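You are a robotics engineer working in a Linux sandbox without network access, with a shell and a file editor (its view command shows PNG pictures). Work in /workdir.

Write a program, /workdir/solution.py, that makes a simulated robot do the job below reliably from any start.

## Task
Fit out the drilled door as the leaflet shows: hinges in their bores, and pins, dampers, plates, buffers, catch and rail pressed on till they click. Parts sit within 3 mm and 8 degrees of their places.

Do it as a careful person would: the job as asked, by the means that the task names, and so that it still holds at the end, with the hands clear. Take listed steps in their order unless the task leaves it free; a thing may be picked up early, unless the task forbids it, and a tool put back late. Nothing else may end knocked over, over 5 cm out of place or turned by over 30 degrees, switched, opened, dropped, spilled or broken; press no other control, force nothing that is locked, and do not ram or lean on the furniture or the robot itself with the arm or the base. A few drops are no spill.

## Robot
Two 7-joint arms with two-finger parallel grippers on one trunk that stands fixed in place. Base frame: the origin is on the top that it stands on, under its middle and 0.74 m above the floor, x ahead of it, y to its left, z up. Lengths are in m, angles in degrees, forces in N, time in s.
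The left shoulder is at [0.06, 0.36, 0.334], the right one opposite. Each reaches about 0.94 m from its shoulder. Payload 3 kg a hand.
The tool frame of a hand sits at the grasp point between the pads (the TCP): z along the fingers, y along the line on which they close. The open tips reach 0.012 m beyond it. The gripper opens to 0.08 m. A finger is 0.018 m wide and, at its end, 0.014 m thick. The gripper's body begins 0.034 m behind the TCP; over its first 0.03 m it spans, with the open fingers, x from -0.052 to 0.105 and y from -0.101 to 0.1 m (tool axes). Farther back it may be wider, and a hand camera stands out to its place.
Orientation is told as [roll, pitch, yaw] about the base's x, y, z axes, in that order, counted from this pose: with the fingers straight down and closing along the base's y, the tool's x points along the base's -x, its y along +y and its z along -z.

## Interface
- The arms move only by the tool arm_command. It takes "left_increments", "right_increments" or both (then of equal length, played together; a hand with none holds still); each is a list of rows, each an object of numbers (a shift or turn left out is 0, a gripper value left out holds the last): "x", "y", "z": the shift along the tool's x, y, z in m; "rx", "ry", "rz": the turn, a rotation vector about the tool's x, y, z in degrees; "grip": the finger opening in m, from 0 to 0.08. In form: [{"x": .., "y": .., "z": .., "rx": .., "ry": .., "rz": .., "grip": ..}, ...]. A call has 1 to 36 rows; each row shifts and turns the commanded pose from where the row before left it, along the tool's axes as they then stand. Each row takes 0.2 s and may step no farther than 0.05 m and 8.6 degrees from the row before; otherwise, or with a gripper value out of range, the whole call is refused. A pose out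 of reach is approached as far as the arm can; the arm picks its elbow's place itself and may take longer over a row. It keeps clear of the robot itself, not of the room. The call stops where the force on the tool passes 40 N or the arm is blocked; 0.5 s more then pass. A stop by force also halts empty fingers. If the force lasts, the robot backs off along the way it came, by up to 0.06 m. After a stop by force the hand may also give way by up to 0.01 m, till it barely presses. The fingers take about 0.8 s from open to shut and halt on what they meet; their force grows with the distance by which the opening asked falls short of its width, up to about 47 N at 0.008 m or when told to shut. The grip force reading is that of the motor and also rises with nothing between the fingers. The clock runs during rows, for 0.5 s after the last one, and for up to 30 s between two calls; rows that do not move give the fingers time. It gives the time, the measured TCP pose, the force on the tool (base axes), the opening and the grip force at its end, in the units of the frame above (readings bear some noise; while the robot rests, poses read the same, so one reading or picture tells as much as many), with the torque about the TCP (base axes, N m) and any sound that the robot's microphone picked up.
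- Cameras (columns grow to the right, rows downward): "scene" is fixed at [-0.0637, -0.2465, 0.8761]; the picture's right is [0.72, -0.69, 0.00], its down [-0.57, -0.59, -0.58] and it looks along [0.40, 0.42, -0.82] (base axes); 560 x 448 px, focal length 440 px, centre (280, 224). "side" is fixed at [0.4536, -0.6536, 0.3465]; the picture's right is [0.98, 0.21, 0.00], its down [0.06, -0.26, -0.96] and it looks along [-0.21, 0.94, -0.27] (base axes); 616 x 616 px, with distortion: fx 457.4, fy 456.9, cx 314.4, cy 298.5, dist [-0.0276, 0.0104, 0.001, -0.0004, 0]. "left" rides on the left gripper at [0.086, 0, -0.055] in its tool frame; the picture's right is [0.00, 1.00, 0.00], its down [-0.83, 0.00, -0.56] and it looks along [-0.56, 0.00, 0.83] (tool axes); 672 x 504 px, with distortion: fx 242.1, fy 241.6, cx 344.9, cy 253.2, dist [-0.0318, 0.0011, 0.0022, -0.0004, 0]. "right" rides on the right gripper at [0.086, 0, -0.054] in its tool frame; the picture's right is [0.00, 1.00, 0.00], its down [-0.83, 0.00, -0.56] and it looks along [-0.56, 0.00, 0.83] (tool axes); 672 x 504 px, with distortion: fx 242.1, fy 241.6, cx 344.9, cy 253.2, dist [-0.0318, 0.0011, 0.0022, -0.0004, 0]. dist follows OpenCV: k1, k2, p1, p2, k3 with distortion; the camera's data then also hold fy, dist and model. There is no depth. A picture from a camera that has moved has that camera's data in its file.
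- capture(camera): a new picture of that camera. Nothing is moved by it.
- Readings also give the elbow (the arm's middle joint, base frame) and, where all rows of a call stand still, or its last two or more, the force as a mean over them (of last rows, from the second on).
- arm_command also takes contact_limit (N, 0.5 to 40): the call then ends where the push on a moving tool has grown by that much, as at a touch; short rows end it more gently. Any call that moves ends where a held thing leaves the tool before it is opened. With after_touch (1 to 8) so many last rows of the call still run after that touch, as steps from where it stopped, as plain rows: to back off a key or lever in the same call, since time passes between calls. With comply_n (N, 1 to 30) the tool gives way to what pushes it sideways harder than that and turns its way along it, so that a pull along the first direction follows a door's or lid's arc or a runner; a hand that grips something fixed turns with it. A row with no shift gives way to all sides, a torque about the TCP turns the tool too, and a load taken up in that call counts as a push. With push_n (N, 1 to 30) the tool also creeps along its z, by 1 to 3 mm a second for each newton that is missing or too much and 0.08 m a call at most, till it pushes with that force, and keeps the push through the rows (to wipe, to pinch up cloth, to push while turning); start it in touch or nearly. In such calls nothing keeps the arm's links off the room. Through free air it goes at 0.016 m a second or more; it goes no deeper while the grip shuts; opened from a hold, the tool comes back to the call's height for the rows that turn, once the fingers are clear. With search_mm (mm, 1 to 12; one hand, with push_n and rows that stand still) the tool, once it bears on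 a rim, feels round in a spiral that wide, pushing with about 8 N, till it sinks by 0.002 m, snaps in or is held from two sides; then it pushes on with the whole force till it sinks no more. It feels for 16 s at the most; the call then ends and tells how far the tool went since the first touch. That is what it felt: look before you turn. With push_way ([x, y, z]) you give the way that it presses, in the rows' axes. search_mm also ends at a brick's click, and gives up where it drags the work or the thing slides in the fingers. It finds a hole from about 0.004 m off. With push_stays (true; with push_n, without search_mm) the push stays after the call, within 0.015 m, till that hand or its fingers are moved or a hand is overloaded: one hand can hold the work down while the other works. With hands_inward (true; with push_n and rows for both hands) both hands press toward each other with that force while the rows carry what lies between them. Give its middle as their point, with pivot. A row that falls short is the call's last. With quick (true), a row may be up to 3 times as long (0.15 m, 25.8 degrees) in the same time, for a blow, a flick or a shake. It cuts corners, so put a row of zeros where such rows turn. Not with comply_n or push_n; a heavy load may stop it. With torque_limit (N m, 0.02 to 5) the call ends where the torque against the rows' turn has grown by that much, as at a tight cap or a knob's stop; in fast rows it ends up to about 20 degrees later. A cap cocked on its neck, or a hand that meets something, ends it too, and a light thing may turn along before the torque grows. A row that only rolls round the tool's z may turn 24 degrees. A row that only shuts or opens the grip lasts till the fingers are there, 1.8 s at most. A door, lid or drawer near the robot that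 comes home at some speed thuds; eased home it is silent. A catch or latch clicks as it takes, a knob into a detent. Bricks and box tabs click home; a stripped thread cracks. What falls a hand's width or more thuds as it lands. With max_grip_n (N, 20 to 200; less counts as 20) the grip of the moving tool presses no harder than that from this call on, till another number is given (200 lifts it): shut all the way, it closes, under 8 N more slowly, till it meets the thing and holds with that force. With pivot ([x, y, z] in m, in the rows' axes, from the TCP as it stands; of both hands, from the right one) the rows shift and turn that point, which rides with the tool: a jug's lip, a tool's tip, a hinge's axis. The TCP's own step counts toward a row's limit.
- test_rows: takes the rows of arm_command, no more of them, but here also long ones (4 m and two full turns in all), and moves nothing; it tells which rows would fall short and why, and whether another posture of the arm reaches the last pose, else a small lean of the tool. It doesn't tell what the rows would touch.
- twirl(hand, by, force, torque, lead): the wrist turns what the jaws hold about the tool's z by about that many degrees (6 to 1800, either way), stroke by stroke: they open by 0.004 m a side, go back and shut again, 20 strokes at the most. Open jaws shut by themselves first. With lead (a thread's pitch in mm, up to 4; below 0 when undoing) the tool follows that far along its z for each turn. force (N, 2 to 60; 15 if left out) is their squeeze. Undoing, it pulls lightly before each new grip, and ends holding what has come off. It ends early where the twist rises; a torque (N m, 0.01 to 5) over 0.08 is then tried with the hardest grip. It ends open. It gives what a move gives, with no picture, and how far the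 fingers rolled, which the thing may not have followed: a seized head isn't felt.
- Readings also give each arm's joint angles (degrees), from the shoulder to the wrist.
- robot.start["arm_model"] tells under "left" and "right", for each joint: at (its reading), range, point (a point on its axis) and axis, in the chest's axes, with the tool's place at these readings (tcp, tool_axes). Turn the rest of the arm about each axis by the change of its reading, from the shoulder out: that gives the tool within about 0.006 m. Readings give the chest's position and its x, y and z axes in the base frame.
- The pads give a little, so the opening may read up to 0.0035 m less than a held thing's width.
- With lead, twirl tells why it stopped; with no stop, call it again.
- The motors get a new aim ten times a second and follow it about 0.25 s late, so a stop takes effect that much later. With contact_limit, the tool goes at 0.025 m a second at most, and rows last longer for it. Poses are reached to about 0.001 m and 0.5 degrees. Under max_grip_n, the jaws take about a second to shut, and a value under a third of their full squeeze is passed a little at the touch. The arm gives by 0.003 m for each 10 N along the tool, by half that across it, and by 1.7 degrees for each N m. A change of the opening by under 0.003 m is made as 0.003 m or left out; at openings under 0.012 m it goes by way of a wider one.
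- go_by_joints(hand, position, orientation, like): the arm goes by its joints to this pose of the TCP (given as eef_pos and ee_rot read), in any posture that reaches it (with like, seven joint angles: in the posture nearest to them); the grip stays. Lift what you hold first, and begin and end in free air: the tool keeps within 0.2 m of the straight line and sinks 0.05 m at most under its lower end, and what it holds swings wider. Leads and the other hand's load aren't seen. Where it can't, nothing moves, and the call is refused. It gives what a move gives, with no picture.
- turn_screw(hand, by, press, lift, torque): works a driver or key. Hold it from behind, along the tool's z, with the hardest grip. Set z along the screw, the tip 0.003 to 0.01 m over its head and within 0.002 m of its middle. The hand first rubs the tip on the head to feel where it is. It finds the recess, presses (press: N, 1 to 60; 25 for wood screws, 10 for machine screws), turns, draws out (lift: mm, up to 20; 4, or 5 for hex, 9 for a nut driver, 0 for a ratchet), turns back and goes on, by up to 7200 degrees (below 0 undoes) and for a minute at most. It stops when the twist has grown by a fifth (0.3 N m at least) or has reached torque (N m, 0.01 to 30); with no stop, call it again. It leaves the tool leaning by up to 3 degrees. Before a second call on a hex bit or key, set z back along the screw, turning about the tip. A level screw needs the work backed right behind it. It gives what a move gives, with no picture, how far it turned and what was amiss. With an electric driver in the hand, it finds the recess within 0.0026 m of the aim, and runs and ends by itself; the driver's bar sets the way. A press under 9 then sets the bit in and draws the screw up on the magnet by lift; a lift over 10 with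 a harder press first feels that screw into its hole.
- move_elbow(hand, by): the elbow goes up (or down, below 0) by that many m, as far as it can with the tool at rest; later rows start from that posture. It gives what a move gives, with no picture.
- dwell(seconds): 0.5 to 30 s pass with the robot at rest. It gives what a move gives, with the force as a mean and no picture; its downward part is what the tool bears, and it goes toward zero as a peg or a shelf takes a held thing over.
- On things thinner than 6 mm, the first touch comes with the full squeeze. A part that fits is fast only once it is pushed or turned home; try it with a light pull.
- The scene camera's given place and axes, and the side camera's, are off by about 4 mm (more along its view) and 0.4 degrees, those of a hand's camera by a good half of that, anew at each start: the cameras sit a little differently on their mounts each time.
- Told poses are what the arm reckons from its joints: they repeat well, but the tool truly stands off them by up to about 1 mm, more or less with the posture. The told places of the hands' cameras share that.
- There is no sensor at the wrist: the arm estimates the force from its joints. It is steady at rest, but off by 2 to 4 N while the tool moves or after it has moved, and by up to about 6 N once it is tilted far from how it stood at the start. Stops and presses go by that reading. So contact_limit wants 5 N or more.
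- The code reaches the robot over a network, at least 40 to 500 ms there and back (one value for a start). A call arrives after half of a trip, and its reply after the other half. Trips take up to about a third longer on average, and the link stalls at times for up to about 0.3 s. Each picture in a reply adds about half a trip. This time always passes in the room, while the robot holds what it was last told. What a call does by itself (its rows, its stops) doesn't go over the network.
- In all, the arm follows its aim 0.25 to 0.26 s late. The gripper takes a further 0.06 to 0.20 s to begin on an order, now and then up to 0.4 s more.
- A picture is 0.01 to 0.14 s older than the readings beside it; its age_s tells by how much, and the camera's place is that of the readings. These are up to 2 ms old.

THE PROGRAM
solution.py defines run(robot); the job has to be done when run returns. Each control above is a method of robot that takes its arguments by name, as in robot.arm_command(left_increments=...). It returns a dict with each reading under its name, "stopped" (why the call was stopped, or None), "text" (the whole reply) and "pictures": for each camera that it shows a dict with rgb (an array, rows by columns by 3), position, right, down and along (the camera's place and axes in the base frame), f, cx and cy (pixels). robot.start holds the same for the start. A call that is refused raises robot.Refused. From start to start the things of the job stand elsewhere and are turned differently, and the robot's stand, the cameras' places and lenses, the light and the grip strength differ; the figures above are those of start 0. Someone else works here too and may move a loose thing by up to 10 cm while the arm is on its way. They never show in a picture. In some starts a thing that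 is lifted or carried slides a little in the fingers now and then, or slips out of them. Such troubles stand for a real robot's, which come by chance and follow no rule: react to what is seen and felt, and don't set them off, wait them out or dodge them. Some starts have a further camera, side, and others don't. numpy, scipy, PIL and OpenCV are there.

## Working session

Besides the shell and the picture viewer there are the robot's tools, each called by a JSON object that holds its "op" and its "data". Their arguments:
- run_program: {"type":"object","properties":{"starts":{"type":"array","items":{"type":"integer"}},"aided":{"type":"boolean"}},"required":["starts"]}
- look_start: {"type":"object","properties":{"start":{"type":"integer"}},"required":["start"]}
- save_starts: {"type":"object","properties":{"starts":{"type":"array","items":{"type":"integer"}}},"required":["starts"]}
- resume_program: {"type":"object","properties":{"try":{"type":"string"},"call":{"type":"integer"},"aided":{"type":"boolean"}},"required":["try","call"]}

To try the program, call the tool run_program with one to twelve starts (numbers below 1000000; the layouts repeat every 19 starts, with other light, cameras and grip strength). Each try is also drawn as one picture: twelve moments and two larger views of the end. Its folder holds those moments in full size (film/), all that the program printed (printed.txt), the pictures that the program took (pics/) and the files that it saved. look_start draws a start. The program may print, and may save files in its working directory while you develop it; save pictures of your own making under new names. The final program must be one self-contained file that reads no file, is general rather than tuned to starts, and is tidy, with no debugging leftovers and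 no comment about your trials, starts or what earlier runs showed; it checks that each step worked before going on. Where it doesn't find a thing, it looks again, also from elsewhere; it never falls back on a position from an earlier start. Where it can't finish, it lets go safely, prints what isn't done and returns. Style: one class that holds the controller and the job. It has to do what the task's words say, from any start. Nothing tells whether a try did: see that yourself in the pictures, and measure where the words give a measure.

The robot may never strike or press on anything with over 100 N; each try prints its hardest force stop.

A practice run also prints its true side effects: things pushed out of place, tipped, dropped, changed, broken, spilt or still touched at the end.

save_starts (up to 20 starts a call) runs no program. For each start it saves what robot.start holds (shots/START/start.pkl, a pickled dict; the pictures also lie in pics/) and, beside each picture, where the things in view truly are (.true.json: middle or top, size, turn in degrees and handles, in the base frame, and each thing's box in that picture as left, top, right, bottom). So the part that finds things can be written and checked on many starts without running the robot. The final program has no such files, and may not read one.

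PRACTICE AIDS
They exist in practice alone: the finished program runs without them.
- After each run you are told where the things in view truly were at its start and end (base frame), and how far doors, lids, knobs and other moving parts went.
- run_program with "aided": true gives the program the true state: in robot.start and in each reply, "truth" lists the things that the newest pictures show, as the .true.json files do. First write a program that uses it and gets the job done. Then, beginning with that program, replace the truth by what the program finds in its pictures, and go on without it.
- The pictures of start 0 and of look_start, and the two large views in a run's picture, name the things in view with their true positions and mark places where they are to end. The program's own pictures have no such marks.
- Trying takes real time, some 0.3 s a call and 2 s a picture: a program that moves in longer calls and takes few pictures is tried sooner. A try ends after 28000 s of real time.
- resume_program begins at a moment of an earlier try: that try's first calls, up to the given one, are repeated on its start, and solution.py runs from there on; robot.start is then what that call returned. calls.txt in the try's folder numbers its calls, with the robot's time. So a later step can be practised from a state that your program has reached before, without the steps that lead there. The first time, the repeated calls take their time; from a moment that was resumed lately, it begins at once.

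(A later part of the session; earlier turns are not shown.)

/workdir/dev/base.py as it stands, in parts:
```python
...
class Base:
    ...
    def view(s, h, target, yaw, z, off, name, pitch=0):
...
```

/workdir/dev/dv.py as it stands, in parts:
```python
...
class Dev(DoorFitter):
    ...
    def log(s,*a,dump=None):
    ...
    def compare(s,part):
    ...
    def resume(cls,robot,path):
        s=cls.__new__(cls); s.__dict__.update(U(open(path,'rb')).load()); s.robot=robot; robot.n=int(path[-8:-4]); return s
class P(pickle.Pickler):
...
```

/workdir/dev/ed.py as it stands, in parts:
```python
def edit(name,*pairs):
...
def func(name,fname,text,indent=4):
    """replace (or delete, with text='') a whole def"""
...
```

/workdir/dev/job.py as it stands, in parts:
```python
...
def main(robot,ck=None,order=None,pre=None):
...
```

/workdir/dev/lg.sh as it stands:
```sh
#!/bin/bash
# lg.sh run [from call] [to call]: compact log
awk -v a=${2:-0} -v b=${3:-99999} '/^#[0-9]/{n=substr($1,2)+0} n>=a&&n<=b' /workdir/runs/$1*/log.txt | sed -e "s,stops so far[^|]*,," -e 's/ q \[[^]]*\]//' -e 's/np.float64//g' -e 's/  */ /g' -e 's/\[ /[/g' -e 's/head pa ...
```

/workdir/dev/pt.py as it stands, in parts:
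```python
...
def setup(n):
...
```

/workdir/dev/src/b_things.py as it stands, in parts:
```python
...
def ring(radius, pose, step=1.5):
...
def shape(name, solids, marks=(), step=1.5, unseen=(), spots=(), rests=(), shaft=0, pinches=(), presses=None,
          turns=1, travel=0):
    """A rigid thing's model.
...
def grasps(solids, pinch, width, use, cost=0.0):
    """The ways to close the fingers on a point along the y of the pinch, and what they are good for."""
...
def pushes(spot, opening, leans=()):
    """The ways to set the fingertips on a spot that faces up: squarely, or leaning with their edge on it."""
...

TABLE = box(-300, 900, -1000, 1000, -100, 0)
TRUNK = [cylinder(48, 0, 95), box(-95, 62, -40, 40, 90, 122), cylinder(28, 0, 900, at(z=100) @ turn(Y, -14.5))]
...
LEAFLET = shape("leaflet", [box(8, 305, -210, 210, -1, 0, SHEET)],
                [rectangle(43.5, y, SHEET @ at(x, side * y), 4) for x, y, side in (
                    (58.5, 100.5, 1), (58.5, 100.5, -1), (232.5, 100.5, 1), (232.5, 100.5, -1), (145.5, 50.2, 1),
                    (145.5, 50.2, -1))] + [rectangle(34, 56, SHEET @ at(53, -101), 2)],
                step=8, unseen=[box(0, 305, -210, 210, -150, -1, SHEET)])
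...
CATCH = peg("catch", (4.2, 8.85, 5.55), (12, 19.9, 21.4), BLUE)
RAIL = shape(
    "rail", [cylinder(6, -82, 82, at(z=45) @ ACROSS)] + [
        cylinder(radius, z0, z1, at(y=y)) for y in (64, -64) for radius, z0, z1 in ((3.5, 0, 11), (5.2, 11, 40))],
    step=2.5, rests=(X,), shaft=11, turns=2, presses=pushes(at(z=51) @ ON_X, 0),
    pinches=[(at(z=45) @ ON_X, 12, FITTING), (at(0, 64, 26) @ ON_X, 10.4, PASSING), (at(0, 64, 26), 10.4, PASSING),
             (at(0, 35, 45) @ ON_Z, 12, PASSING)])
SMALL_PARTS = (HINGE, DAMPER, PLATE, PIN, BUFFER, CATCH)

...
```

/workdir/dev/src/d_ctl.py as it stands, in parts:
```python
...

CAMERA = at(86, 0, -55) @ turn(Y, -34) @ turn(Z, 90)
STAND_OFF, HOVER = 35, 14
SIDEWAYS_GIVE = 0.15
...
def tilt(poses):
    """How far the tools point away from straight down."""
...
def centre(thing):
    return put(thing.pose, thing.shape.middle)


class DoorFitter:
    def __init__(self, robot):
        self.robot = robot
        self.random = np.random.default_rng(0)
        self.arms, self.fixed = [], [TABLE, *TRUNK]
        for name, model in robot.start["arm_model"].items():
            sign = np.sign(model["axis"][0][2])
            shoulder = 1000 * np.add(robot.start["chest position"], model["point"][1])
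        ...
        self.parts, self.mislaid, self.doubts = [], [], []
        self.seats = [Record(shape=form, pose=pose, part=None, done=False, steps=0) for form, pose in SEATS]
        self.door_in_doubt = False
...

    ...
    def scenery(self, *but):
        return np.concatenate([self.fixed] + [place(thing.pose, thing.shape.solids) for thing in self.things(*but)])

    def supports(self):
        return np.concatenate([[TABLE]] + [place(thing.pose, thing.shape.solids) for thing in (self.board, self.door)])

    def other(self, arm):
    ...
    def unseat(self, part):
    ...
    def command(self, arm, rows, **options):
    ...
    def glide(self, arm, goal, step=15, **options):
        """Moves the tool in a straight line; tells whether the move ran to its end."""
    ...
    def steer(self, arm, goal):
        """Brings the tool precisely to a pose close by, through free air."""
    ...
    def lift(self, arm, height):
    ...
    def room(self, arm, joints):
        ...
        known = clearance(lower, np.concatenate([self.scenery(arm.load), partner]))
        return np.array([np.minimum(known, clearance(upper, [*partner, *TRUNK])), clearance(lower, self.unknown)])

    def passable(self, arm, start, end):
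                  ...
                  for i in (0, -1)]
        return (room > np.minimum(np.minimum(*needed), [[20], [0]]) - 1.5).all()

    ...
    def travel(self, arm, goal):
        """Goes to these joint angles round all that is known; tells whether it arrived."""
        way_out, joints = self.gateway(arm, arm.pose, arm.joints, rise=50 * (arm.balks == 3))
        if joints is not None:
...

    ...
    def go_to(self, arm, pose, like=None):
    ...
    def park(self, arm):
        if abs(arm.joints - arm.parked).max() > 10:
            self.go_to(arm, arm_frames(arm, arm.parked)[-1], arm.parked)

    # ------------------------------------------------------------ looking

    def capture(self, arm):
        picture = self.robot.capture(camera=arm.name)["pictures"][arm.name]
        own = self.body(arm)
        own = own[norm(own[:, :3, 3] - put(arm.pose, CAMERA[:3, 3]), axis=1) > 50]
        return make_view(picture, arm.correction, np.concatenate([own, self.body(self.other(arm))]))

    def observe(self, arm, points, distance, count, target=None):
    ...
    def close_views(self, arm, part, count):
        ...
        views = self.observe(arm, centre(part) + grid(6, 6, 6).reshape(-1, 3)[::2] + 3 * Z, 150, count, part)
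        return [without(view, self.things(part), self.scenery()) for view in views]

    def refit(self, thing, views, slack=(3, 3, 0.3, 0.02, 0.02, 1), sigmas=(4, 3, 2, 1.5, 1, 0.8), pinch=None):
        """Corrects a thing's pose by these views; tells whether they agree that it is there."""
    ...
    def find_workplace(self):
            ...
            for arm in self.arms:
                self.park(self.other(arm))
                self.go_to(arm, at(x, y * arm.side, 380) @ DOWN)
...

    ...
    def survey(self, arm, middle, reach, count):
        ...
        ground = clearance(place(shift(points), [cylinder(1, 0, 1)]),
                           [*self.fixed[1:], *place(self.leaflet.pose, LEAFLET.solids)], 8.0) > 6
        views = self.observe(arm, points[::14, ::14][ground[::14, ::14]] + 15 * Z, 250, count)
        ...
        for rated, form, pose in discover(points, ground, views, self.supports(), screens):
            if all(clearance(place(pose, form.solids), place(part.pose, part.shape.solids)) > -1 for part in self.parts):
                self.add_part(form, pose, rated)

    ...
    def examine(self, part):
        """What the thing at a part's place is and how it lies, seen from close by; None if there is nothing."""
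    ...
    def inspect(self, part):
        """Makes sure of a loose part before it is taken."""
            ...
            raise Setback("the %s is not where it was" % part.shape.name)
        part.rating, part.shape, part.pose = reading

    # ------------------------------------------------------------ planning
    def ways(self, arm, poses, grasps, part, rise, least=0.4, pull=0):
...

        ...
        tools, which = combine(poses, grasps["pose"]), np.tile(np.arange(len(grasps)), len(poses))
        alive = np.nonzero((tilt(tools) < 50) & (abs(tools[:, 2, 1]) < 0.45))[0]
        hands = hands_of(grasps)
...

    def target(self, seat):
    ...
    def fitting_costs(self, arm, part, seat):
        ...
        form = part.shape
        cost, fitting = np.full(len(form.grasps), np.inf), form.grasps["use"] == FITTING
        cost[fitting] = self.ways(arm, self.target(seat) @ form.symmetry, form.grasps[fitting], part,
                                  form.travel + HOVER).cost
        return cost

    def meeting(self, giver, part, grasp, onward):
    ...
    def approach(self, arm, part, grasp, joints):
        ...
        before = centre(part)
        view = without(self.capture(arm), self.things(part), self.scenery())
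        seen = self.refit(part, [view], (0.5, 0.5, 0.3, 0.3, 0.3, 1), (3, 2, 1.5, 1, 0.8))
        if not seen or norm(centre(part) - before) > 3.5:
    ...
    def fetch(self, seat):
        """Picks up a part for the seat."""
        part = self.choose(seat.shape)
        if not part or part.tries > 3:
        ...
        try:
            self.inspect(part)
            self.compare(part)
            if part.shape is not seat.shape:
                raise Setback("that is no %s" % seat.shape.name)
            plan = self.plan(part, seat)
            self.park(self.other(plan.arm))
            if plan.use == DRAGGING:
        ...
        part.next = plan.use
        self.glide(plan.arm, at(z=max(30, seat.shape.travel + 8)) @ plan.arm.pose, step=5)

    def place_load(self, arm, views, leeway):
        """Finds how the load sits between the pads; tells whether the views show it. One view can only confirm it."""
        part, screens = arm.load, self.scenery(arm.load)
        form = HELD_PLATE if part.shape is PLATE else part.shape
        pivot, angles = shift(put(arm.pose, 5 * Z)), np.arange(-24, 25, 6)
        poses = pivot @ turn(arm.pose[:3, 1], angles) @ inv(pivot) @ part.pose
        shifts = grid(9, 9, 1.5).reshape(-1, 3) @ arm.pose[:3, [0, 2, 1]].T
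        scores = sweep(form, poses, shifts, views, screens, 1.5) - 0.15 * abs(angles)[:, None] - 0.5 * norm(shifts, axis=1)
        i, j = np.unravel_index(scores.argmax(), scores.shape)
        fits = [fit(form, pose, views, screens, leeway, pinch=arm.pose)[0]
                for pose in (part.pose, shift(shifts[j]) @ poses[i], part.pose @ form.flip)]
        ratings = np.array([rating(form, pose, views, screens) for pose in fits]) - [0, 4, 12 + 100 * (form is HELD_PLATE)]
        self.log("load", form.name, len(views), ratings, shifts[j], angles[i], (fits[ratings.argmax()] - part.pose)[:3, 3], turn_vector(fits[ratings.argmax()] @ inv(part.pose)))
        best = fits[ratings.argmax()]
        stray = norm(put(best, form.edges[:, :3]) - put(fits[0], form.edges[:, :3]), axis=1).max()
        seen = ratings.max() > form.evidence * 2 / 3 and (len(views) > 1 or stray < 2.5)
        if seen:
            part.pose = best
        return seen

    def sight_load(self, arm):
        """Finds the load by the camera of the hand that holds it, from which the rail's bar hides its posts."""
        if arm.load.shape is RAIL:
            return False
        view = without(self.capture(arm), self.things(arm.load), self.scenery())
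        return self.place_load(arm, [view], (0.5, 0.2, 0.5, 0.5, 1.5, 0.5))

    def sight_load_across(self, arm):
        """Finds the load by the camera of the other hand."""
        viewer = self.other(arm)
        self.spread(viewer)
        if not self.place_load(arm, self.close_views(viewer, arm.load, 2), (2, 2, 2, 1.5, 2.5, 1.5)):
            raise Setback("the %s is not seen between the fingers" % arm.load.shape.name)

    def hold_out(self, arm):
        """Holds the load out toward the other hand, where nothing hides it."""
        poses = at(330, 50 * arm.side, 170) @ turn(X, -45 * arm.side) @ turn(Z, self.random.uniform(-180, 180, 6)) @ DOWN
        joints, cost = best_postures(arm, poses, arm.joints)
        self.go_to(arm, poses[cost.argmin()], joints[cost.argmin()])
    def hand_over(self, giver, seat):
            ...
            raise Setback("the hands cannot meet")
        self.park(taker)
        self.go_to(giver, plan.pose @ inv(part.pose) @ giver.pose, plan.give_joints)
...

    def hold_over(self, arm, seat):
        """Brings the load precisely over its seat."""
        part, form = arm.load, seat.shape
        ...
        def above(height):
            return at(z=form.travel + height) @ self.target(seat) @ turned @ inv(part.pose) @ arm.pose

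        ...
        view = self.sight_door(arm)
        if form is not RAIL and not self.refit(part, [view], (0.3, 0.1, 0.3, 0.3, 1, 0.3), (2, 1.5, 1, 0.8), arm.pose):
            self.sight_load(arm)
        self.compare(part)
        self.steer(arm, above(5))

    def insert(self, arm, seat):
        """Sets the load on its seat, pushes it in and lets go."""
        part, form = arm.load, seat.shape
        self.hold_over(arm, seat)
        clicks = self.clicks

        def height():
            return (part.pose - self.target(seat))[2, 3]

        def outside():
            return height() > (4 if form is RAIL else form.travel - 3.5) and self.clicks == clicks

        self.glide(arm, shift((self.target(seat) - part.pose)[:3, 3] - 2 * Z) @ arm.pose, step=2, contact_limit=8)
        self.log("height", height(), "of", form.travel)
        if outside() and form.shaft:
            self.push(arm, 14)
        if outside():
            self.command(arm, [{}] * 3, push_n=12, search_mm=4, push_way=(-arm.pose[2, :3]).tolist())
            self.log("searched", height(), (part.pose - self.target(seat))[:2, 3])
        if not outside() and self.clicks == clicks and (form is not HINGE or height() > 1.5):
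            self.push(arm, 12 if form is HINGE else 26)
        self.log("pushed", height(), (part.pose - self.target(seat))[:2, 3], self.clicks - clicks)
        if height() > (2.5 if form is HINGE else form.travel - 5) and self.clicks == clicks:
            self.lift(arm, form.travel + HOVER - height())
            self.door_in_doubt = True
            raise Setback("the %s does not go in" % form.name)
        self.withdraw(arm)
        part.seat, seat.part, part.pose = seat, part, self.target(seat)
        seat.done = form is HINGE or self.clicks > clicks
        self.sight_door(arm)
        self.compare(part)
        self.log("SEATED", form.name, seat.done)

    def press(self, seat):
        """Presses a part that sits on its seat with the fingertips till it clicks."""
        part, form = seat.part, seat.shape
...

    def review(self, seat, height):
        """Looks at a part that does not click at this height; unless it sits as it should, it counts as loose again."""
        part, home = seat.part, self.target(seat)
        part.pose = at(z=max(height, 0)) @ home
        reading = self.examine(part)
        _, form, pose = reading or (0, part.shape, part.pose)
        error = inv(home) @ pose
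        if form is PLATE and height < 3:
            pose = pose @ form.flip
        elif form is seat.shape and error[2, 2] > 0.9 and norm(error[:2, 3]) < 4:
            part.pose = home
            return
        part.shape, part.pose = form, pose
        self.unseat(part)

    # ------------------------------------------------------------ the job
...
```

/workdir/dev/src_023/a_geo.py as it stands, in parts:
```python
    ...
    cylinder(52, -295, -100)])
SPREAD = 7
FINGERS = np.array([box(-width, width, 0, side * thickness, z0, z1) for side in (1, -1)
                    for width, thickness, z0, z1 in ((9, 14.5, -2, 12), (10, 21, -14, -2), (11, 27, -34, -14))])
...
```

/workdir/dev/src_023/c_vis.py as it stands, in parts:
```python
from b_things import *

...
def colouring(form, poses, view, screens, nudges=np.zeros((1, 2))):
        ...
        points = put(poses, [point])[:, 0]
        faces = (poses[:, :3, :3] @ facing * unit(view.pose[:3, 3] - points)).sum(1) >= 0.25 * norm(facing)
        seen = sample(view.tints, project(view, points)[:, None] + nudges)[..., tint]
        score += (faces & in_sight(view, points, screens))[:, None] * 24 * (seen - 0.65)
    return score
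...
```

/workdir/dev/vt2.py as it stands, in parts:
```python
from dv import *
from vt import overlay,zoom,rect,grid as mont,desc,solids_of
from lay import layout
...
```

```bash
cd /workdir/dev; cp -r src src_024; grep -n "self.park(self.other" src/d_ctl.py | wc -l; python3 - <<'E'
from ed import *
import re
p='/workdir/dev/src/d_ctl.py'; s=open(p).read()
s=s.replace('self.park(self.other(arm))','self.make_room(arm)').replace('self.park(self.other(plan.arm))','self.make_room(plan.arm)').replace('self.park(taker)','self.make_room(giver)')
s=s.replace('CAMERA = at(86, 0, -55) @ turn(Y, -34) @ turn(Z, 90)\n','')
open(p,'w').write(s)
edit('a_geo','SPREAD = 7\n','CAMERA = shift([86, 0, -55]) @ turn(Y, -34) @ turn(Z, 90)\nSPREAD = 7\n')
edit('d_ctl',
'''            self.go_to(arm, arm_frames(arm, arm.parked)[-1], arm.parked)
''','''            self.go_to(arm, arm_frames(arm, arm.parked)[-1], arm.parked)

    def make_room(self, arm):
        """Parks the other arm; if this one bars its way, this one goes first."""
        try:
            self.park(self.other(arm))
        except Setback:
            self.park(arm)
            self.park(self.other(arm))
''',
'''        return (room > np.minimum(np.minimum(*needed), [[20], [0]]) - 1.5).all()''',
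'''        return (room > np.minimum(np.minimum(*needed), [[20 - 4 * arm.balks], [0]]) - 1.5).all()''',
'''np.minimum(known, clearance(upper, [*partner, *TRUNK]))''','''np.minimum(known, clearance(upper, [*partner, *TRUNK]) + 8)''',
'''rise=50 * (arm.balks == 3))''','''rise=50 * (arm.balks == 3 and arm.pose[2, 3] < 360))''')
edit('c_vis','''        faces = (poses[:, :3, :3] @ facing * unit(view.pose[:3, 3] - points)).sum(1) >= 0.25 * norm(facing)
''','''        normals = poses[:, :3, :3] @ facing
        faces = (normals * unit(view.pose[:3, 3] - points)).sum(1) >= 0.25 * norm(facing)
''','in_sight(view, points, screens))[:, None] * 24','in_sight(view, points - 4 * normals, screens))[:, None] * 24')
E
./lg.sh 024_start36 885 925 | grep -v "J err" | head -70
```

```text
10
#885 t1504 L [-1.8 0.4 32.6] x17 {cl: 8} -> [388.5 -8.2 84.6] [-0.6 1.9 -90.1] F [-0.1 3.3 1.8] gap 19.9 
 height 0.24 of 26
#886 t1506 L [0. 0. 0.] x8 {'push_n': 26, 'push_way': [-0.03, 0.01, 1.0]} -> [389.6 -8.5 84.2] [-0.7 1.7 -90.1] F [-2.4 8.3 23.6] gap 19.9 
#887 t1508 L [0.7 -0.3 0. ] x8 {'push_n': 26, 'push_way': [-0.03, 0.01, 1.0]} -> [389.8 -8.6 84.2] [-0.7 1.7 -90.1] F [-2.5 8.6 25.7] gap 19.9 
#888 t1510 L [0.8 -0.4 0. ] x8 {'push_n': 26, 'push_way': [-0.03, 0.01, 1.0]} -> [389.7 -8.6 84.1] [-0.5 1.5 -90.1] F [-0.3 4.8 26.4] gap 19.9 
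 pushed -0.27 [1. -0.9] 0
#889 t1513 L [0 0 0] x1 [27.4] -> [389.6 -8.6 84.1] [-0.6 1.5 -90.1] F [-2.6 1.9 -4.3] gap 27.9 
#890 t1514 L [-0. -0. -35.] x3 -> [387.5 -7. 106.4] [-0.8 1.9 -90.1] F [-0.3 2.5 -1. ] gap 27.9 
 view 162 fill_seats/insert/sight_door
 refit door [0.1 -0.4 0. ] [-0. -0. -0.] 423.28 465.83
 TRUTH plate [390. -9. 71.] yaw 90.0 tilt 179 mine-true [-1.7 1.3 0.1] my tilt 0 yaw -90
 SEATED plate False
 CHECKPOINT 891
#892 t1515 L [0 0 0] x1 [18.5] -> [387.4 -7.2 106.5] [-0.8 1.9 -90.1] F [-0.2 2.6 -1.3] gap 18.9 
 view 163 fill_seats/press/sight_door
 refit door [0.1 0.5 0.1] [-0. 0. -0.] 397.24 427.79
#896 t1520 L [0.7 0.3 3.2] x1 -> [386.9 -7.3 123.2] [-0.1 0. 0. ] F [-3.4 2.9 -2.4] gap 18.9 
#897 t1524 L [-0.1 0.1 34. ] x18 {cl: 7} -> [386.7 -7.4 95.4] [-0.1 0. 0. ] F [-2.2 1.4 -0.1] gap 18.9 | row 17 (left hand): TOUCH
#898 t1526 L [0. 0. 0.] x8 {'push_n': 18, 'push_way': [0.0, 0.0, 1.0]} -> [387.2 -7.7 95.1] [-0.2 0.1 0. ] F [-4.9 4.6 16.6] gap 19.2 
#899 t1528 L [0. 0. 0.] x8 {'push_n': 30, 'push_way': [-0.0, 0.0, 1.0]} -> [388.4 -7.8 94.9] [-0.2 0.1 0. ] F [-6.1 9.1 29.6] gap 19.2 
#900 t1530 L [-0. 0. 8.] x9 -> [389. -8.3 95.5] [-0.3 0.2 0. ] F [-0.6 1.1 1.6] gap 19.0 | row 6 (left hand): the force on the tool passed its limit at 42 N (the readings are from after the 
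#901 t1531 L [0.1 -0.2 -30. ] x3 -> [388.8 -8.3 124.7] [-0.3 0.1 0. ] F [-3.9 0.9 -3.4] gap 18.9 
 PRESSED plate 0.31 0 False
#905 t1539 R [0 0 0] x1 [80.0] -> [335.4 -634.9 381.2] [-0.1 0.2 -44.9] F [0.6 0.5 -0.6] gap 79.6 
 view 164 press/review/examine/close_views
 view 165 press/review/examine/close_views
 view 166 press/review/examine/close_views
 inspect plate [(22, 'plate', (1.0)), (22, 'plate', (-1.0)), (6, 'damper', (0.0)), (2, 'plate', (1.0))] [389. -8.4 71.7]
 SETBACK the plate does not click
 CHECKPOINT 913
 view 167 fetch/inspect/examine/close_views
 view 168 fetch/inspect/examine/close_views
 view 169 fetch/inspect/examine/close_views
 inspect plate [(16, 'plate', (1.0)), (15, 'plate', (-1.0)), (7, 'hinge', (0.9)), (-2, 'damper', (0.1))] [388.1 -7.9 71.8]
 SETBACK the plate is not where it was
 CHECKPOINT 919
 view 170 fill_seats/look_round/survey
 view 171 fill_seats/look_round/survey
 view 172 fill_seats/look_round/survey
```

```bash
cd /workdir/dev; cat > x11.py <<'E'
from vt2 import *
D=load('024_start36',[164,165,166,167,168,169])
ims=[]
for grp in (D[:3],D[3:]):
    th=things(grp[0]); part=min([t for t in th if t.shape is PLATE],key=lambda t:norm(centre(t)-[389,-8,71]))
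    others=[t for t in th if t is not part]
    scr=solids_of(others); allscr=solids_of(th)
    V=[without(view(d),others,allscr) for d in grp]
    sup=solids_of([t for t in th if t.shape in(BOARD,DOOR)])
    R=recognise(SMALL_PARTS,centre(part),V,sup,scr,hints=[(PLATE,part.pose),(PLATE,part.pose@PLATE.flip)])
    print([(round(r),f.name) for r,f,p in R[:4]],[round(rating(HELD_PLATE,R[0][2],[v],scr)) for v in V],[round(rating(HELD_PLATE,R[0][2],[view(d)],scr)) for d in grp])
    for d in grp:
        v=view(d); ims.append(zoom(v,centre(part),half=40,S=4,things=[Record(shape=PLATE,pose=R[0][2])],screens=scr))
mont(ims,3)
E
python3 x11.py
```

```text
[(22, 'plate'), (22, 'plate'), (2, 'plate'), (1, 'pin')] [25, 14, 28] [49, 33, 50]Traceback (most recent call last):
  File "/workdir/dev/x11.py", line 13, in <module>
    v=view(d); ims.append(zoom(v,centre(part),half=40,S=4,things=[Record(shape=PLATE,pose=R[0][2])],screens=scr))
                          ~~~~^^^^^^^^^^^^^^^^^^^^^^^^^^^^^^^^^^^^^^^^^^^^^^^^^^^^^^^^^^^^^^^^^^^^^^^^^^^^^^^^^^
  File "/workdir/dev/vt.py", line 20, in zoom
    for f,p in things:
        ^^^
TypeError: cannot unpack non-iterable types.SimpleNamespace object
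```

View /workdir/pics/a.png

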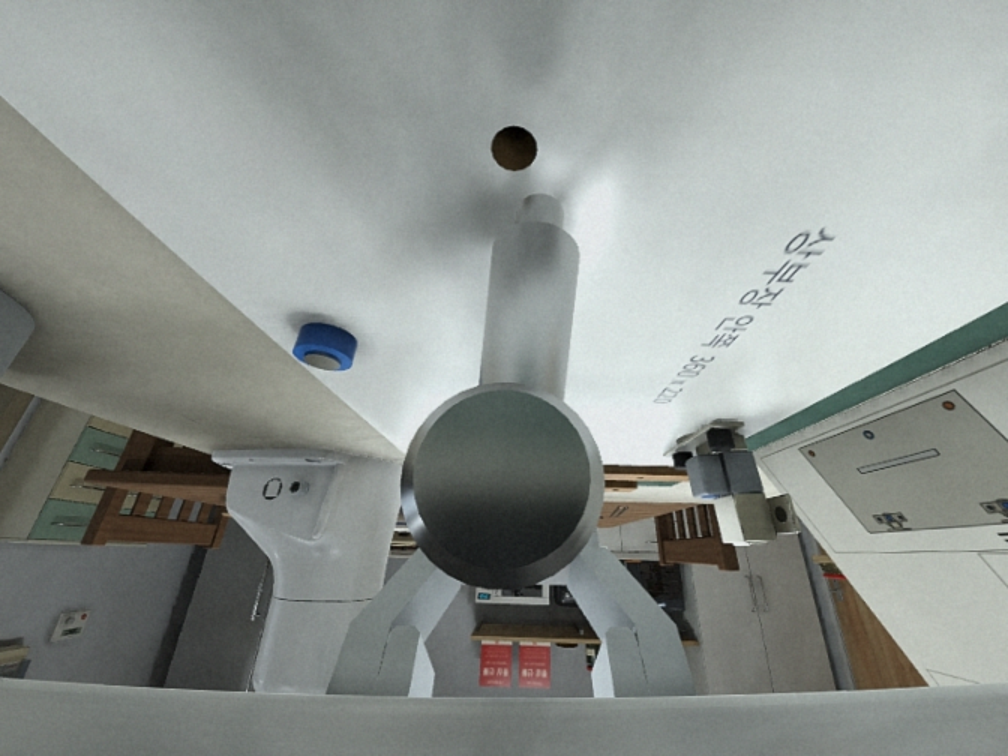

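```bash
cd /workdir/dev; cp src_024/c_vis.py src/c_vis.py; python3 - <<'E'
from ed import *
edit('d_ctl',
'''        return [without(view, self.things(part), self.scenery()) for view in views]

''','''        return [self.single_out(part, view) for view in views]

    def single_out(self, part, view):
        """The view without the edges of other things, but for those of fitted parts that the part sits on."""
        bearers = [one for one in self.parts if one.seat and gap_between(one, part) < 2]
        return without(view, self.things(part, *bearers), self.scenery())

''',
'''        view = without(self.capture(arm), self.things(part), self.scenery())
''','''        view = self.single_out(part, self.capture(arm))
''',
'''    return put(thing.pose, thing.shape.middle)
''','''    return put(thing.pose, thing.shape.middle)


def solids_of(thing):
    return place(thing.pose, thing.shape.solids)


def gap_between(one, other):
    return clearance(solids_of(one), solids_of(other))
''',
'[place(thing.pose, thing.shape.solids) for thing in self.things(*but)]','[solids_of(thing) for thing in self.things(*but)]',
'np.concatenate([[TABLE]] + [place(thing.pose, thing.shape.solids) for thing in (self.board, self.door)])','np.concatenate([[TABLE], solids_of(self.board), solids_of(self.door)])',
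'*place(self.leaflet.pose, LEAFLET.solids)]','*solids_of(self.leaflet)]',
'clearance(place(pose, form.solids), place(part.pose, part.shape.solids))','clearance(place(pose, form.solids), solids_of(part))',
)
E
sed -i 's/^from vt import overlay,zoom,rect,grid as mont,desc,solids_of/from vt import overlay,zoom,rect,grid as mont,desc,solids_of as all_solids/' vt2.py; sed -n 8,35p vt.py; grep -l solids_of *.py
```

```text
def overlay(v,things,screens=(),S=1):
    im=cv2.resize(v.rgb[...,::-1].astype('u1'),None,fx=S,fy=S,interpolation=cv2.INTER_CUBIC)
    for f,p in things:
        _,px,_,L=outline(f,p[None],v,screens)
        for u in (px[L>0]+.5)*S-.5: cv2.circle(im,(int(u[0]*8),int(u[1]*8)),6,(0,0,255),-1,cv2.LINE_AA,3)
    return im
def zoom(v,c,half=45,S=4,things=(),screens=(),gam=.75):
    o=v.pose[:3,3]; a=c-o; dist=norm(a); a=a/dist
    r=unit(np.cross(a,Z)); d=np.cross(a,r)
    g=np.arange(-half,half,1/S); A,B=np.meshgrid(g,g)
    im=cv2.remap(np.ascontiguousarray(v.rgb[...,::-1]),project(v,c+A[...,None]*r+B[...,None]*d).astype('f4'),None,cv2.INTER_CUBIC)
    im=np.clip(255*(np.maximum(im,0)/255.)**gam,0,255).astype('u1')
    for f,p in things:
        P,_,_,L=outline(f,p[None],v,screens); P=P[L>0]-o; P=P*dist/(P@a)[:,None]
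        for x,y in zip((P@r+half)*S,(P@d+half)*S): cv2.circle(im,(int(x*8),int(y*8)),7,(0,0,255),-1,cv2.LINE_AA,3)
    return im
def rect(v,T,x0,x1,y0,y1,S,grid=20):
    A,B=np.meshgrid(np.arange(x1,x0,-1/S),np.arange(y1,y0,-1/S),indexing='ij')
    im=cv2.remap(np.ascontiguousarray(v.rgb[...,::-1]),project(v,put(T,np.stack([A,B,0*A],-1))).astype('f4'),None,cv2.INTER_CUBIC).clip(0,255).astype('u1')
    if grid:
      for x in range(int(x0),int(x1),grid): cv2.line(im,(0,int((x1-x)*S)),(12,int((x1-x)*S)),(0,0,255)); cv2.putText(im,str(x),(14,int((x1-x)*S)+4),0,.35,(0,0,255))
      for y in range(int(y0),int(y1),grid): cv2.line(im,(int((y1-y)*S),0),(int((y1-y)*S),12),(0,0,255)); cv2.putText(im,str(y),(int((y1-y)*S)-14,24),0,.35,(0,0,255))
    return im
def grid(ims,n,name='a'):
    h=max(i.shape[0] for i in ims); w=max(i.shape[1] for i in ims)
    ims=[np.pad(i,((0,h-i.shape[0]),(0,w-i.shape[1]),(0,0))) for i in ims]
    while len(ims)%n: ims.append(ims[0]*0)
    cv2.imwrite(f'/workdir/pics/{name}.png',np.vstack([np.hstack(ims[i:i+n]) for i in range(0,len(ims),n)]))
rt.py
s1.py
s2.py
t4.py
vt.py
vt2.py
x11.py
```

```bash
cd /workdir/dev; python3 - <<'E'
from ed import *
edit('b_things',
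'''RAIL = shape(
    "rail", [cylinder(6, -82, 82, at(z=45) @ ACROSS)] + [
        cylinder(radius, z0, z1, at(y=y)) for y in (64, -64) for radius, z0, z1 in ((3.5, 0, 11), (5.2, 11, 40))],
    step=2.5, rests=(X,), shaft=11, turns=2, presses=pushes(at(z=51) @ ON_X, 0),
    pinches=[(at(z=45) @ ON_X, 12, FITTING), (at(0, 64, 26) @ ON_X, 10.4, PASSING), (at(0, 64, 26), 10.4, PASSING),
             (at(0, 35, 45) @ ON_Z, 12, PASSING)])
''','''BAR = at(z=45) @ ACROSS
RAIL = shape(
    "rail", [cylinder(6, -81.2, 81.2, BAR)] + [
        cylinder(radius, z0, z1, at(y=y)) for y in (64, -64) for radius, z0, z1 in ((3.5, 2.4, 11), (5.5, 11, 40))],
    [ring(5.2, BAR @ at(z=z), 2.5) for z in (82, -82)] + [ring(2, at(0, y, 0.3)) for y in (64, -64)],
    unseen=[cylinder(5.2, -82, 82, BAR)] + [cylinder(2, 0.3, 2.4, at(y=y)) for y in (64, -64)],
    step=2.5, rests=(X,), shaft=11, turns=2, presses=pushes(at(z=51) @ ON_X, 0),
    pinches=[(at(0, y, 45) @ turn(Y, roll) @ ON_X, 12, FITTING, y / 30) for y, roll in ((0, 0), (0, 22), (22, 0), (40, 0))]
    + [(at(0, 64, 26) @ ON_X, 11, PASSING), (at(0, 64, 26), 11, PASSING), (at(0, 35, 45) @ ON_Z, 12, PASSING)])
RAIL.grasps["use"][[not shows_peg(pose) for pose in RAIL.grasps["pose"]]] = PASSING
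''',
'''TABLE = box(''','''def shows_peg(pose):
    """Whether the camera of a hand that holds the rail at this pose sees one of the pegs past the bar."""
    camera, flanks = pose @ CAMERA, np.array([[x, y, 5.0] for y in (64, -64) for x in (4, -4)])
    _, down, ahead = put(inv(camera), flanks).T
    seen = ~blocked(flanks, camera[:3, 3], [*RAIL.solids, *place(pose, fingers(12))]) & (abs(down) < 0.9 * ahead)
    return seen.reshape(2, 2).all(1).any()


TABLE = box(''')
E
python3 - <<'E'
import sys; sys.path.insert(0,'/workdir/dev')
from vt2 import *
G=RAIL.grasps; F=G[G['use']==FITTING]; print(len(G),len(F))
import collections
C=collections.Counter()
for g in F:
    T=g['pose']
    if tilt(T)<50:
        p=put(T,5*Z)
        C[(int(round(p[1]/11)*11),int(round(np.degrees(np.arcsin(T[2,1])))),int(round(np.degrees(np.arctan2(T[2,0],abs(T[1,0]))))),'cam%+d'%np.sign(T[1,0]))]+=1
for k in sorted(C): print(k,C[k])
E
```

```text
799 120
(-11, 0, -45, 'cam-1') 1
(-11, 0, -30, 'cam+1') 1
(-11, 0, -30, 'cam-1') 1
(-11, 22, -43, 'cam-1') 1
(-11, 22, -28, 'cam-1') 1
(0, -22, -43, 'cam+1') 4
(0, -22, -28, 'cam+1') 3
(0, 0, -45, 'cam+1') 4
(0, 0, -45, 'cam-1') 4
(0, 0, -30, 'cam+1') 4
(0, 0, -30, 'cam-1') 4
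(0, 22, -43, 'cam-1') 4
(0, 22, -28, 'cam-1') 3
(11, -22, -43, 'cam+1') 1
(11, -22, -28, 'cam+1') 1
(11, 0, -45, 'cam+1') 1
(11, 0, -30, 'cam+1') 2
(11, 0, -30, 'cam-1') 1
(11, 0, -15, 'cam+1') 1
(22, 0, -45, 'cam+1') 4
(22, 0, -30, 'cam+1') 4
(22, 0, -15, 'cam+1') 4
(33, 0, -45, 'cam+1') 2
(33, 0, -30, 'cam+1') 3
(33, 0, -15, 'cam+1') 3
(44, 0, -45, 'cam+1') 5
(44, 0, -30, 'cam+1') 4
(44, 0, -15, 'cam+1') 4
(44, 0, 0, 'cam+1') 2
```

```bash
cd /workdir/dev; python3 - <<'E'
from ed import *
edit('b_things','''    seen = ~blocked(flanks, camera[:3, 3], [*RAIL.solids, *place(pose, fingers(12))]) & (abs(down) < 0.9 * ahead)
    return seen.reshape(2, 2).all(1).any()
''','''    return (~blocked(flanks, camera[:3, 3], [*RAIL.solids, *place(pose, fingers(12))]) & (abs(down) < 0.9 * ahead)).any()
''')
func('d_ctl','place_load','''
    def place_load(self, arm, views, leeway):
        """Finds how the load sits between the pads; tells whether the views show it. One view can only confirm it."""
        part, screens = arm.load, self.scenery(arm.load)
        if part.shape is RAIL:
            return self.place_rail(arm, views)
        form = HELD_PLATE if part.shape is PLATE else part.shape
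        pivot, angles = shift(put(arm.pose, 5 * Z)), np.arange(-24, 25, 6)
        poses = pivot @ turn(arm.pose[:3, 1], angles) @ inv(pivot) @ part.pose
        shifts = grid(9, 9, 1.5).reshape(-1, 3) @ arm.pose[:3, [0, 2, 1]].T
        scores = sweep(form, poses, shifts, views, screens, 1.5) - 0.15 * abs(angles)[:, None] - 0.5 * norm(shifts, axis=1)
        i, j = np.unravel_index(scores.argmax(), scores.shape)
        fits = [fit(form, pose, views, screens, leeway, pinch=arm.pose)[0]
                for pose in (part.pose, shift(shifts[j]) @ poses[i], part.pose @ form.flip)]
        ratings = np.array([rating(form, pose, views, screens) for pose in fits]) - [0, 4, 12 + 100 * (form is HELD_PLATE)]
        self.log("load", form.name, len(views), ratings, shifts[j], angles[i], (fits[ratings.argmax()] - part.pose)[:3, 3], turn_vector(fits[ratings.argmax()] @ inv(part.pose)))
        best = fits[ratings.argmax()]
        stray = norm(put(best, form.edges[:, :3]) - put(fits[0], form.edges[:, :3]), axis=1).max()
        seen = ratings.max() > form.evidence * 2 / 3 and (len(views) > 1 or stray < 2.5)
        if seen:
            part.pose = best
        return seen

    def place_rail(self, arm, views):
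        """Finds how the rail sits between the pads, in which its round bar also rolls."""
        part, screens = arm.load, self.scenery(arm.load)
        axle = part.pose @ at(0, self.held(arm)["pose"][0, 1, 3], 45) @ ON_X
        moves = combine(shift(np.outer(np.arange(-6, 7, 2), X)), turn(Y, [-6, -3, 0, 3, 6]), turn(X, np.arange(-12, 13, 2)))
        poses = axle @ moves @ inv(axle) @ part.pose
        scores = sweep(RAIL, poses, np.zeros((1, 3)), views, screens, 1.2)[:, 0]
        fits = [fit(RAIL, pose, views, screens, (2, 0.5, 1, 4, 1.5, 0.5), pinch=axle @ at(z=-5))[0]
                for pose in (part.pose, *poses[np.argsort(-scores)[:5]])]
        ratings = np.array([rating(RAIL, pose, views, screens) for pose in fits])
        self.log("load rail", len(views), ratings, (inv(axle) @ fits[ratings.argmax()] @ inv(part.pose) @ axle)[:3, 3], turn_vector(inv(axle) @ fits[ratings.argmax()] @ inv(part.pose) @ axle))
        if ratings.max() > 20:
            part.pose = fits[ratings.argmax()]
        return ratings.max() > 20
''')
func('d_ctl','sight_load','''
    def sight_load(self, arm):
        """Finds the load by the camera of the hand that holds it."""
        return self.place_load(arm, [self.single_out(arm.load, self.capture(arm))], (0.5, 0.2, 0.5, 0.5, 1.5, 0.5))
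''')
edit('d_ctl',
'(abs(tools[:, 2, 1]) < 0.45))[0]','(abs(tools[:, 2, 1]) < (0.6 if arm.load else 0.45)))[0]',
'''        if form is not RAIL and not self.refit(part, [view], (0.3, 0.1, 0.3, 0.3, 1, 0.3), (2, 1.5, 1, 0.8), arm.pose):
            self.sight_load(arm)
        self.compare(part)
        self.steer(arm, above(5))
''','''        if form is RAIL or not self.refit(part, [view], (0.3, 0.1, 0.3, 0.3, 1, 0.3), (2, 1.5, 1, 0.8), arm.pose):
            self.sight_load(arm)
        self.compare(part)
        self.steer(arm, above(5))
''')
func('d_ctl','insert','''
    def insert(self, arm, seat):
        """Sets the load on its seat, pushes it in and lets go. After a miss it aims a little aside."""
        part, form = arm.load, seat.shape
        aside = put(turn(Z, 137 * seat.misses), min(0.7 * seat.misses, 1.5) * X)
        self.hold_over(arm, seat, aside)
        clicks = self.clicks

        def higher(height):
            return (part.pose - self.target(seat))[2, 3] > height and self.clicks == clicks

        rim = form.travel - 3.5
        self.glide(arm, shift((self.target(seat) - part.pose)[:3, 3] + aside - 2 * Z) @ arm.pose, step=2, contact_limit=8)
        self.log("height", (part.pose - self.target(seat))[2, 3], "of", form.travel)
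        if form.shaft and higher(4 if form is RAIL else rim):
            self.push(arm, 14)
        if form not in (HINGE, RAIL) and higher(rim):
            self.command(arm, [{}] * 3, push_n=12, search_mm=4, push_way=(-arm.pose[2, :3]).tolist())
            self.log("searched", (part.pose - self.target(seat))[2, 3], (part.pose - self.target(seat))[:2, 3])
        if higher(1.5 if form is HINGE else -3) and not higher(4 if form is RAIL else rim):
            self.push(arm, 12 if form is HINGE else 26)
        self.log("pushed", (part.pose - self.target(seat))[2, 3], (part.pose - self.target(seat))[:2, 3], self.clicks - clicks)
        error = (part.pose - self.target(seat))[:3, 3]
        if self.clicks == clicks and (error[2] < -3 or higher(3 if form in (HINGE, RAIL) else form.travel - 5)):
            self.lift(arm, form.travel + HOVER - error[2])
            self.door_in_doubt = True
            seat.misses += 1
            raise Setback("the %s does not go in" % form.name)
        self.withdraw(arm)
        part.seat, seat.part, part.pose = seat, part, self.target(seat)
        seat.done = form is HINGE or self.clicks > clicks
        self.sight_door(arm)
        self.compare(part)
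        self.log("SEATED", form.name, seat.done)
''')
edit('d_ctl','def hold_over(self, arm, seat):\n        """Brings the load precisely over its seat."""','def hold_over(self, arm, seat, aside):\n        """Brings the load precisely over its seat, or by so much aside."""',
'return at(z=form.travel + height) @ self.target(seat) @ turned','return shift(aside + (form.travel + height) * Z) @ self.target(seat) @ turned',
'part=None, done=False, steps=0)','part=None, done=False, steps=0, misses=0)')
E
grep -n "def __eq__" -r src; python3 -c "
import sys; sys.path.insert(0,'/workdir/dev')
from vt2 import *
try: print(PIN in (HINGE,RAIL))
except Exception as e: print('ERR',e)"
```

```text
False
```

```bash
cd /workdir/dev; python3 - <<'E'
from ed import *
func('d_ctl','review','''
    def review(self, seat, height):
        """Looks at a part that does not click at this height; unless it sits as it should, it counts as loose again."""
        part, home = seat.part, self.target(seat)
        part.pose = at(z=max(height, 0)) @ home
        _, form, pose = self.examine(part) or (0, part.shape, part.pose)
        square = form is seat.shape and pose[2, 2] > 0.9 and norm(put(pose - home, form.middle)[:2]) < 4
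        if form is PLATE and height < 3:
            pose = pose @ form.flip
        elif square and (height < 3 or form is not RAIL and self.snags < 2):
            part.pose, seat.done = home, height < 3 and self.snags > 1
            return
        part.shape, part.pose = form, pose
        self.unseat(part)
''')
func('d_ctl','choose','''
    def choose(self, seat):
        """The loose part to take next: one that bars the seat, else one well seen, not hemmed in, or on the door."""
        home = Record(shape=seat.shape, pose=self.target(seat))
        loose = [part for part in self.parts if not part.seat]
        loose = ([part for part in loose if gap_between(part, home) < 8]
                 or [part for part in loose if part.shape is seat.shape])

        def promise(part):
            near = [norm(centre(one) - centre(part)) for one in loose]
            on_door = (abs(put(inv(self.door.pose), centre(part)))[:2] < [110, 180]).all()
            return (min(part.rating / part.shape.radius, 3) - part.tries - self.doubt(part)
                    - np.exp(-np.divide(near, 25)).sum() + 2 * on_door)

        return max(loose, key=promise, default=None)
''')
edit('d_ctl','part = self.choose(seat.shape)','part = self.choose(seat)',
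'''        try:
            self.inspect(part)
            self.compare(part)
            if part.shape is not seat.shape:
                raise Setback("that is no %s" % seat.shape.name)
''','''        try:
            self.inspect(part)
            self.compare(part)
''',
'''        part.rating, part.shape, part.pose = reading
''','''        expected = part.shape
        part.rating, part.shape, part.pose = reading
        if part.shape is not expected:
            raise Setback("that is no %s" % expected.name)
''','max(30, seat.shape.travel + 8)','max(30, part.shape.travel + 8)',
'''fitting = np.full(len(form.grasps), np.inf), form.grasps["use"] == FITTING
        cost[fitting] = self.ways(arm, self.target(seat) @ form.symmetry, form.grasps[fitting], part,
                                  form.travel + HOVER).cost
''','''fitting = np.full(len(form.grasps), np.inf), form.grasps["use"] == FITTING
        if form is seat.shape:
            cost[fitting] = self.ways(arm, self.target(seat) @ form.symmetry, form.grasps[fitting], part,
                                      form.travel + HOVER).cost
''')
E
sed -i "s/s.__dict__.update(U(open(path,'rb')).load()); /s.__dict__.update(U(open(path,'rb')).load()); [vars(t).setdefault('misses',0) for t in s.seats]; /" dv.py
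cat > x12.py <<'E'
from pt import *
for n in (2,3,15,0,4,5,10):
    c=setup(n)
    for seat in c.seats[:-1]:
        p=[p for p in c.parts if p.shape is seat.shape and not p.seat][0]; p.seat=seat; seat.part=p; p.pose=c.target(seat)
    seat=c.seats[-1]; p=c.choose(seat); out=[]; c.log=lambda *a,**k:out.append(a)
    pl=c.plan(p,seat); T=pl.grasp['pose']
    print(n,centre(p),pl.arm.name,'MPFD'[pl.use],round(pl.cost,1),'offset %.0f roll %.0f pitch %.0f'%(put(T,5*Z)[1],np.degrees(np.arcsin(T[2,1])),np.degrees(np.arctan2(T[2,0],abs(T[1,0])))),T[1,0].round(1),out[0][2])
E
python3 x12.py
```

```text
2 [ 310.  -319.9   39.6] right F 4.0 offset 1 roll 22 pitch -28 -0.9 [('l', 'F', 4.4), ('l', 'M', 19.0), ('r', 'F', 4.0), ('r', 'M', 18.2)]
3 [ 310.  -419.9   39.6] right F 4.1 offset 1 roll 0 pitch -30 -0.9 [('l', 'F', 7.7), ('l', 'M', 22.2), ('r', 'F', 4.1), ('r', 'M', 18.2)]
15 [ 310.  -219.9   39.6] right F 3.0 offset 0 roll 22 pitch -14 -1.0 [('l', 'F', 3.7), ('l', 'M', 18.2), ('r', 'F', 3.0), ('r', 'M', 18.0)]
0 [ 310.  -119.9   39.6] right F 2.8 offset 0 roll 22 pitch -14 -1.0 [('l', 'F', 4.2), ('l', 'M', 17.8), ('r', 'F', 2.8), ('r', 'M', 17.9)]
4 [ 310.  -269.9   39.6] left F 3.6 offset 5 roll -22 pitch -0 1.0 [('l', 'F', 3.6), ('l', 'M', 18.3), ('r', 'F', 3.8), ('r', 'M', 18.1)]
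5 [ 310.  -119.9   39.6] right F 2.8 offset 0 roll 22 pitch -14 -1.0 [('l', 'F', 4.2), ('l', 'M', 17.8), ('r', 'F', 2.8), ('r', 'M', 17.9)]
10 [ 310.  -219.9   39.6] right F 3.0 offset 0 roll 22 pitch -14 -1.0 [('l', 'F', 3.7), ('l', 'M', 18.2), ('r', 'F', 3.0), ('r', 'M', 18.0)]
```

```bash
cd /workdir; cat > solution.py <<'E'
import sys,os; sys.path.insert(0,'/workdir/dev')
from job import *
def run(robot):
    n=int(os.getcwd().split('start')[-1])
    G=RAIL.grasps; P=G['pose']; rolled=abs(P[:,2,1])>0.2; off=abs((P[:,:3,3]+5*P[:,:3,2])[:,1])>13
    keep=rolled if n in (40,60,78,45) else ~rolled&~off if n in (79,34,97,43) else off
    G['cost'][~keep&(G['use']==FITTING)]+=6
    main(robot,order=[13])
E
```

```text
(no output)
```

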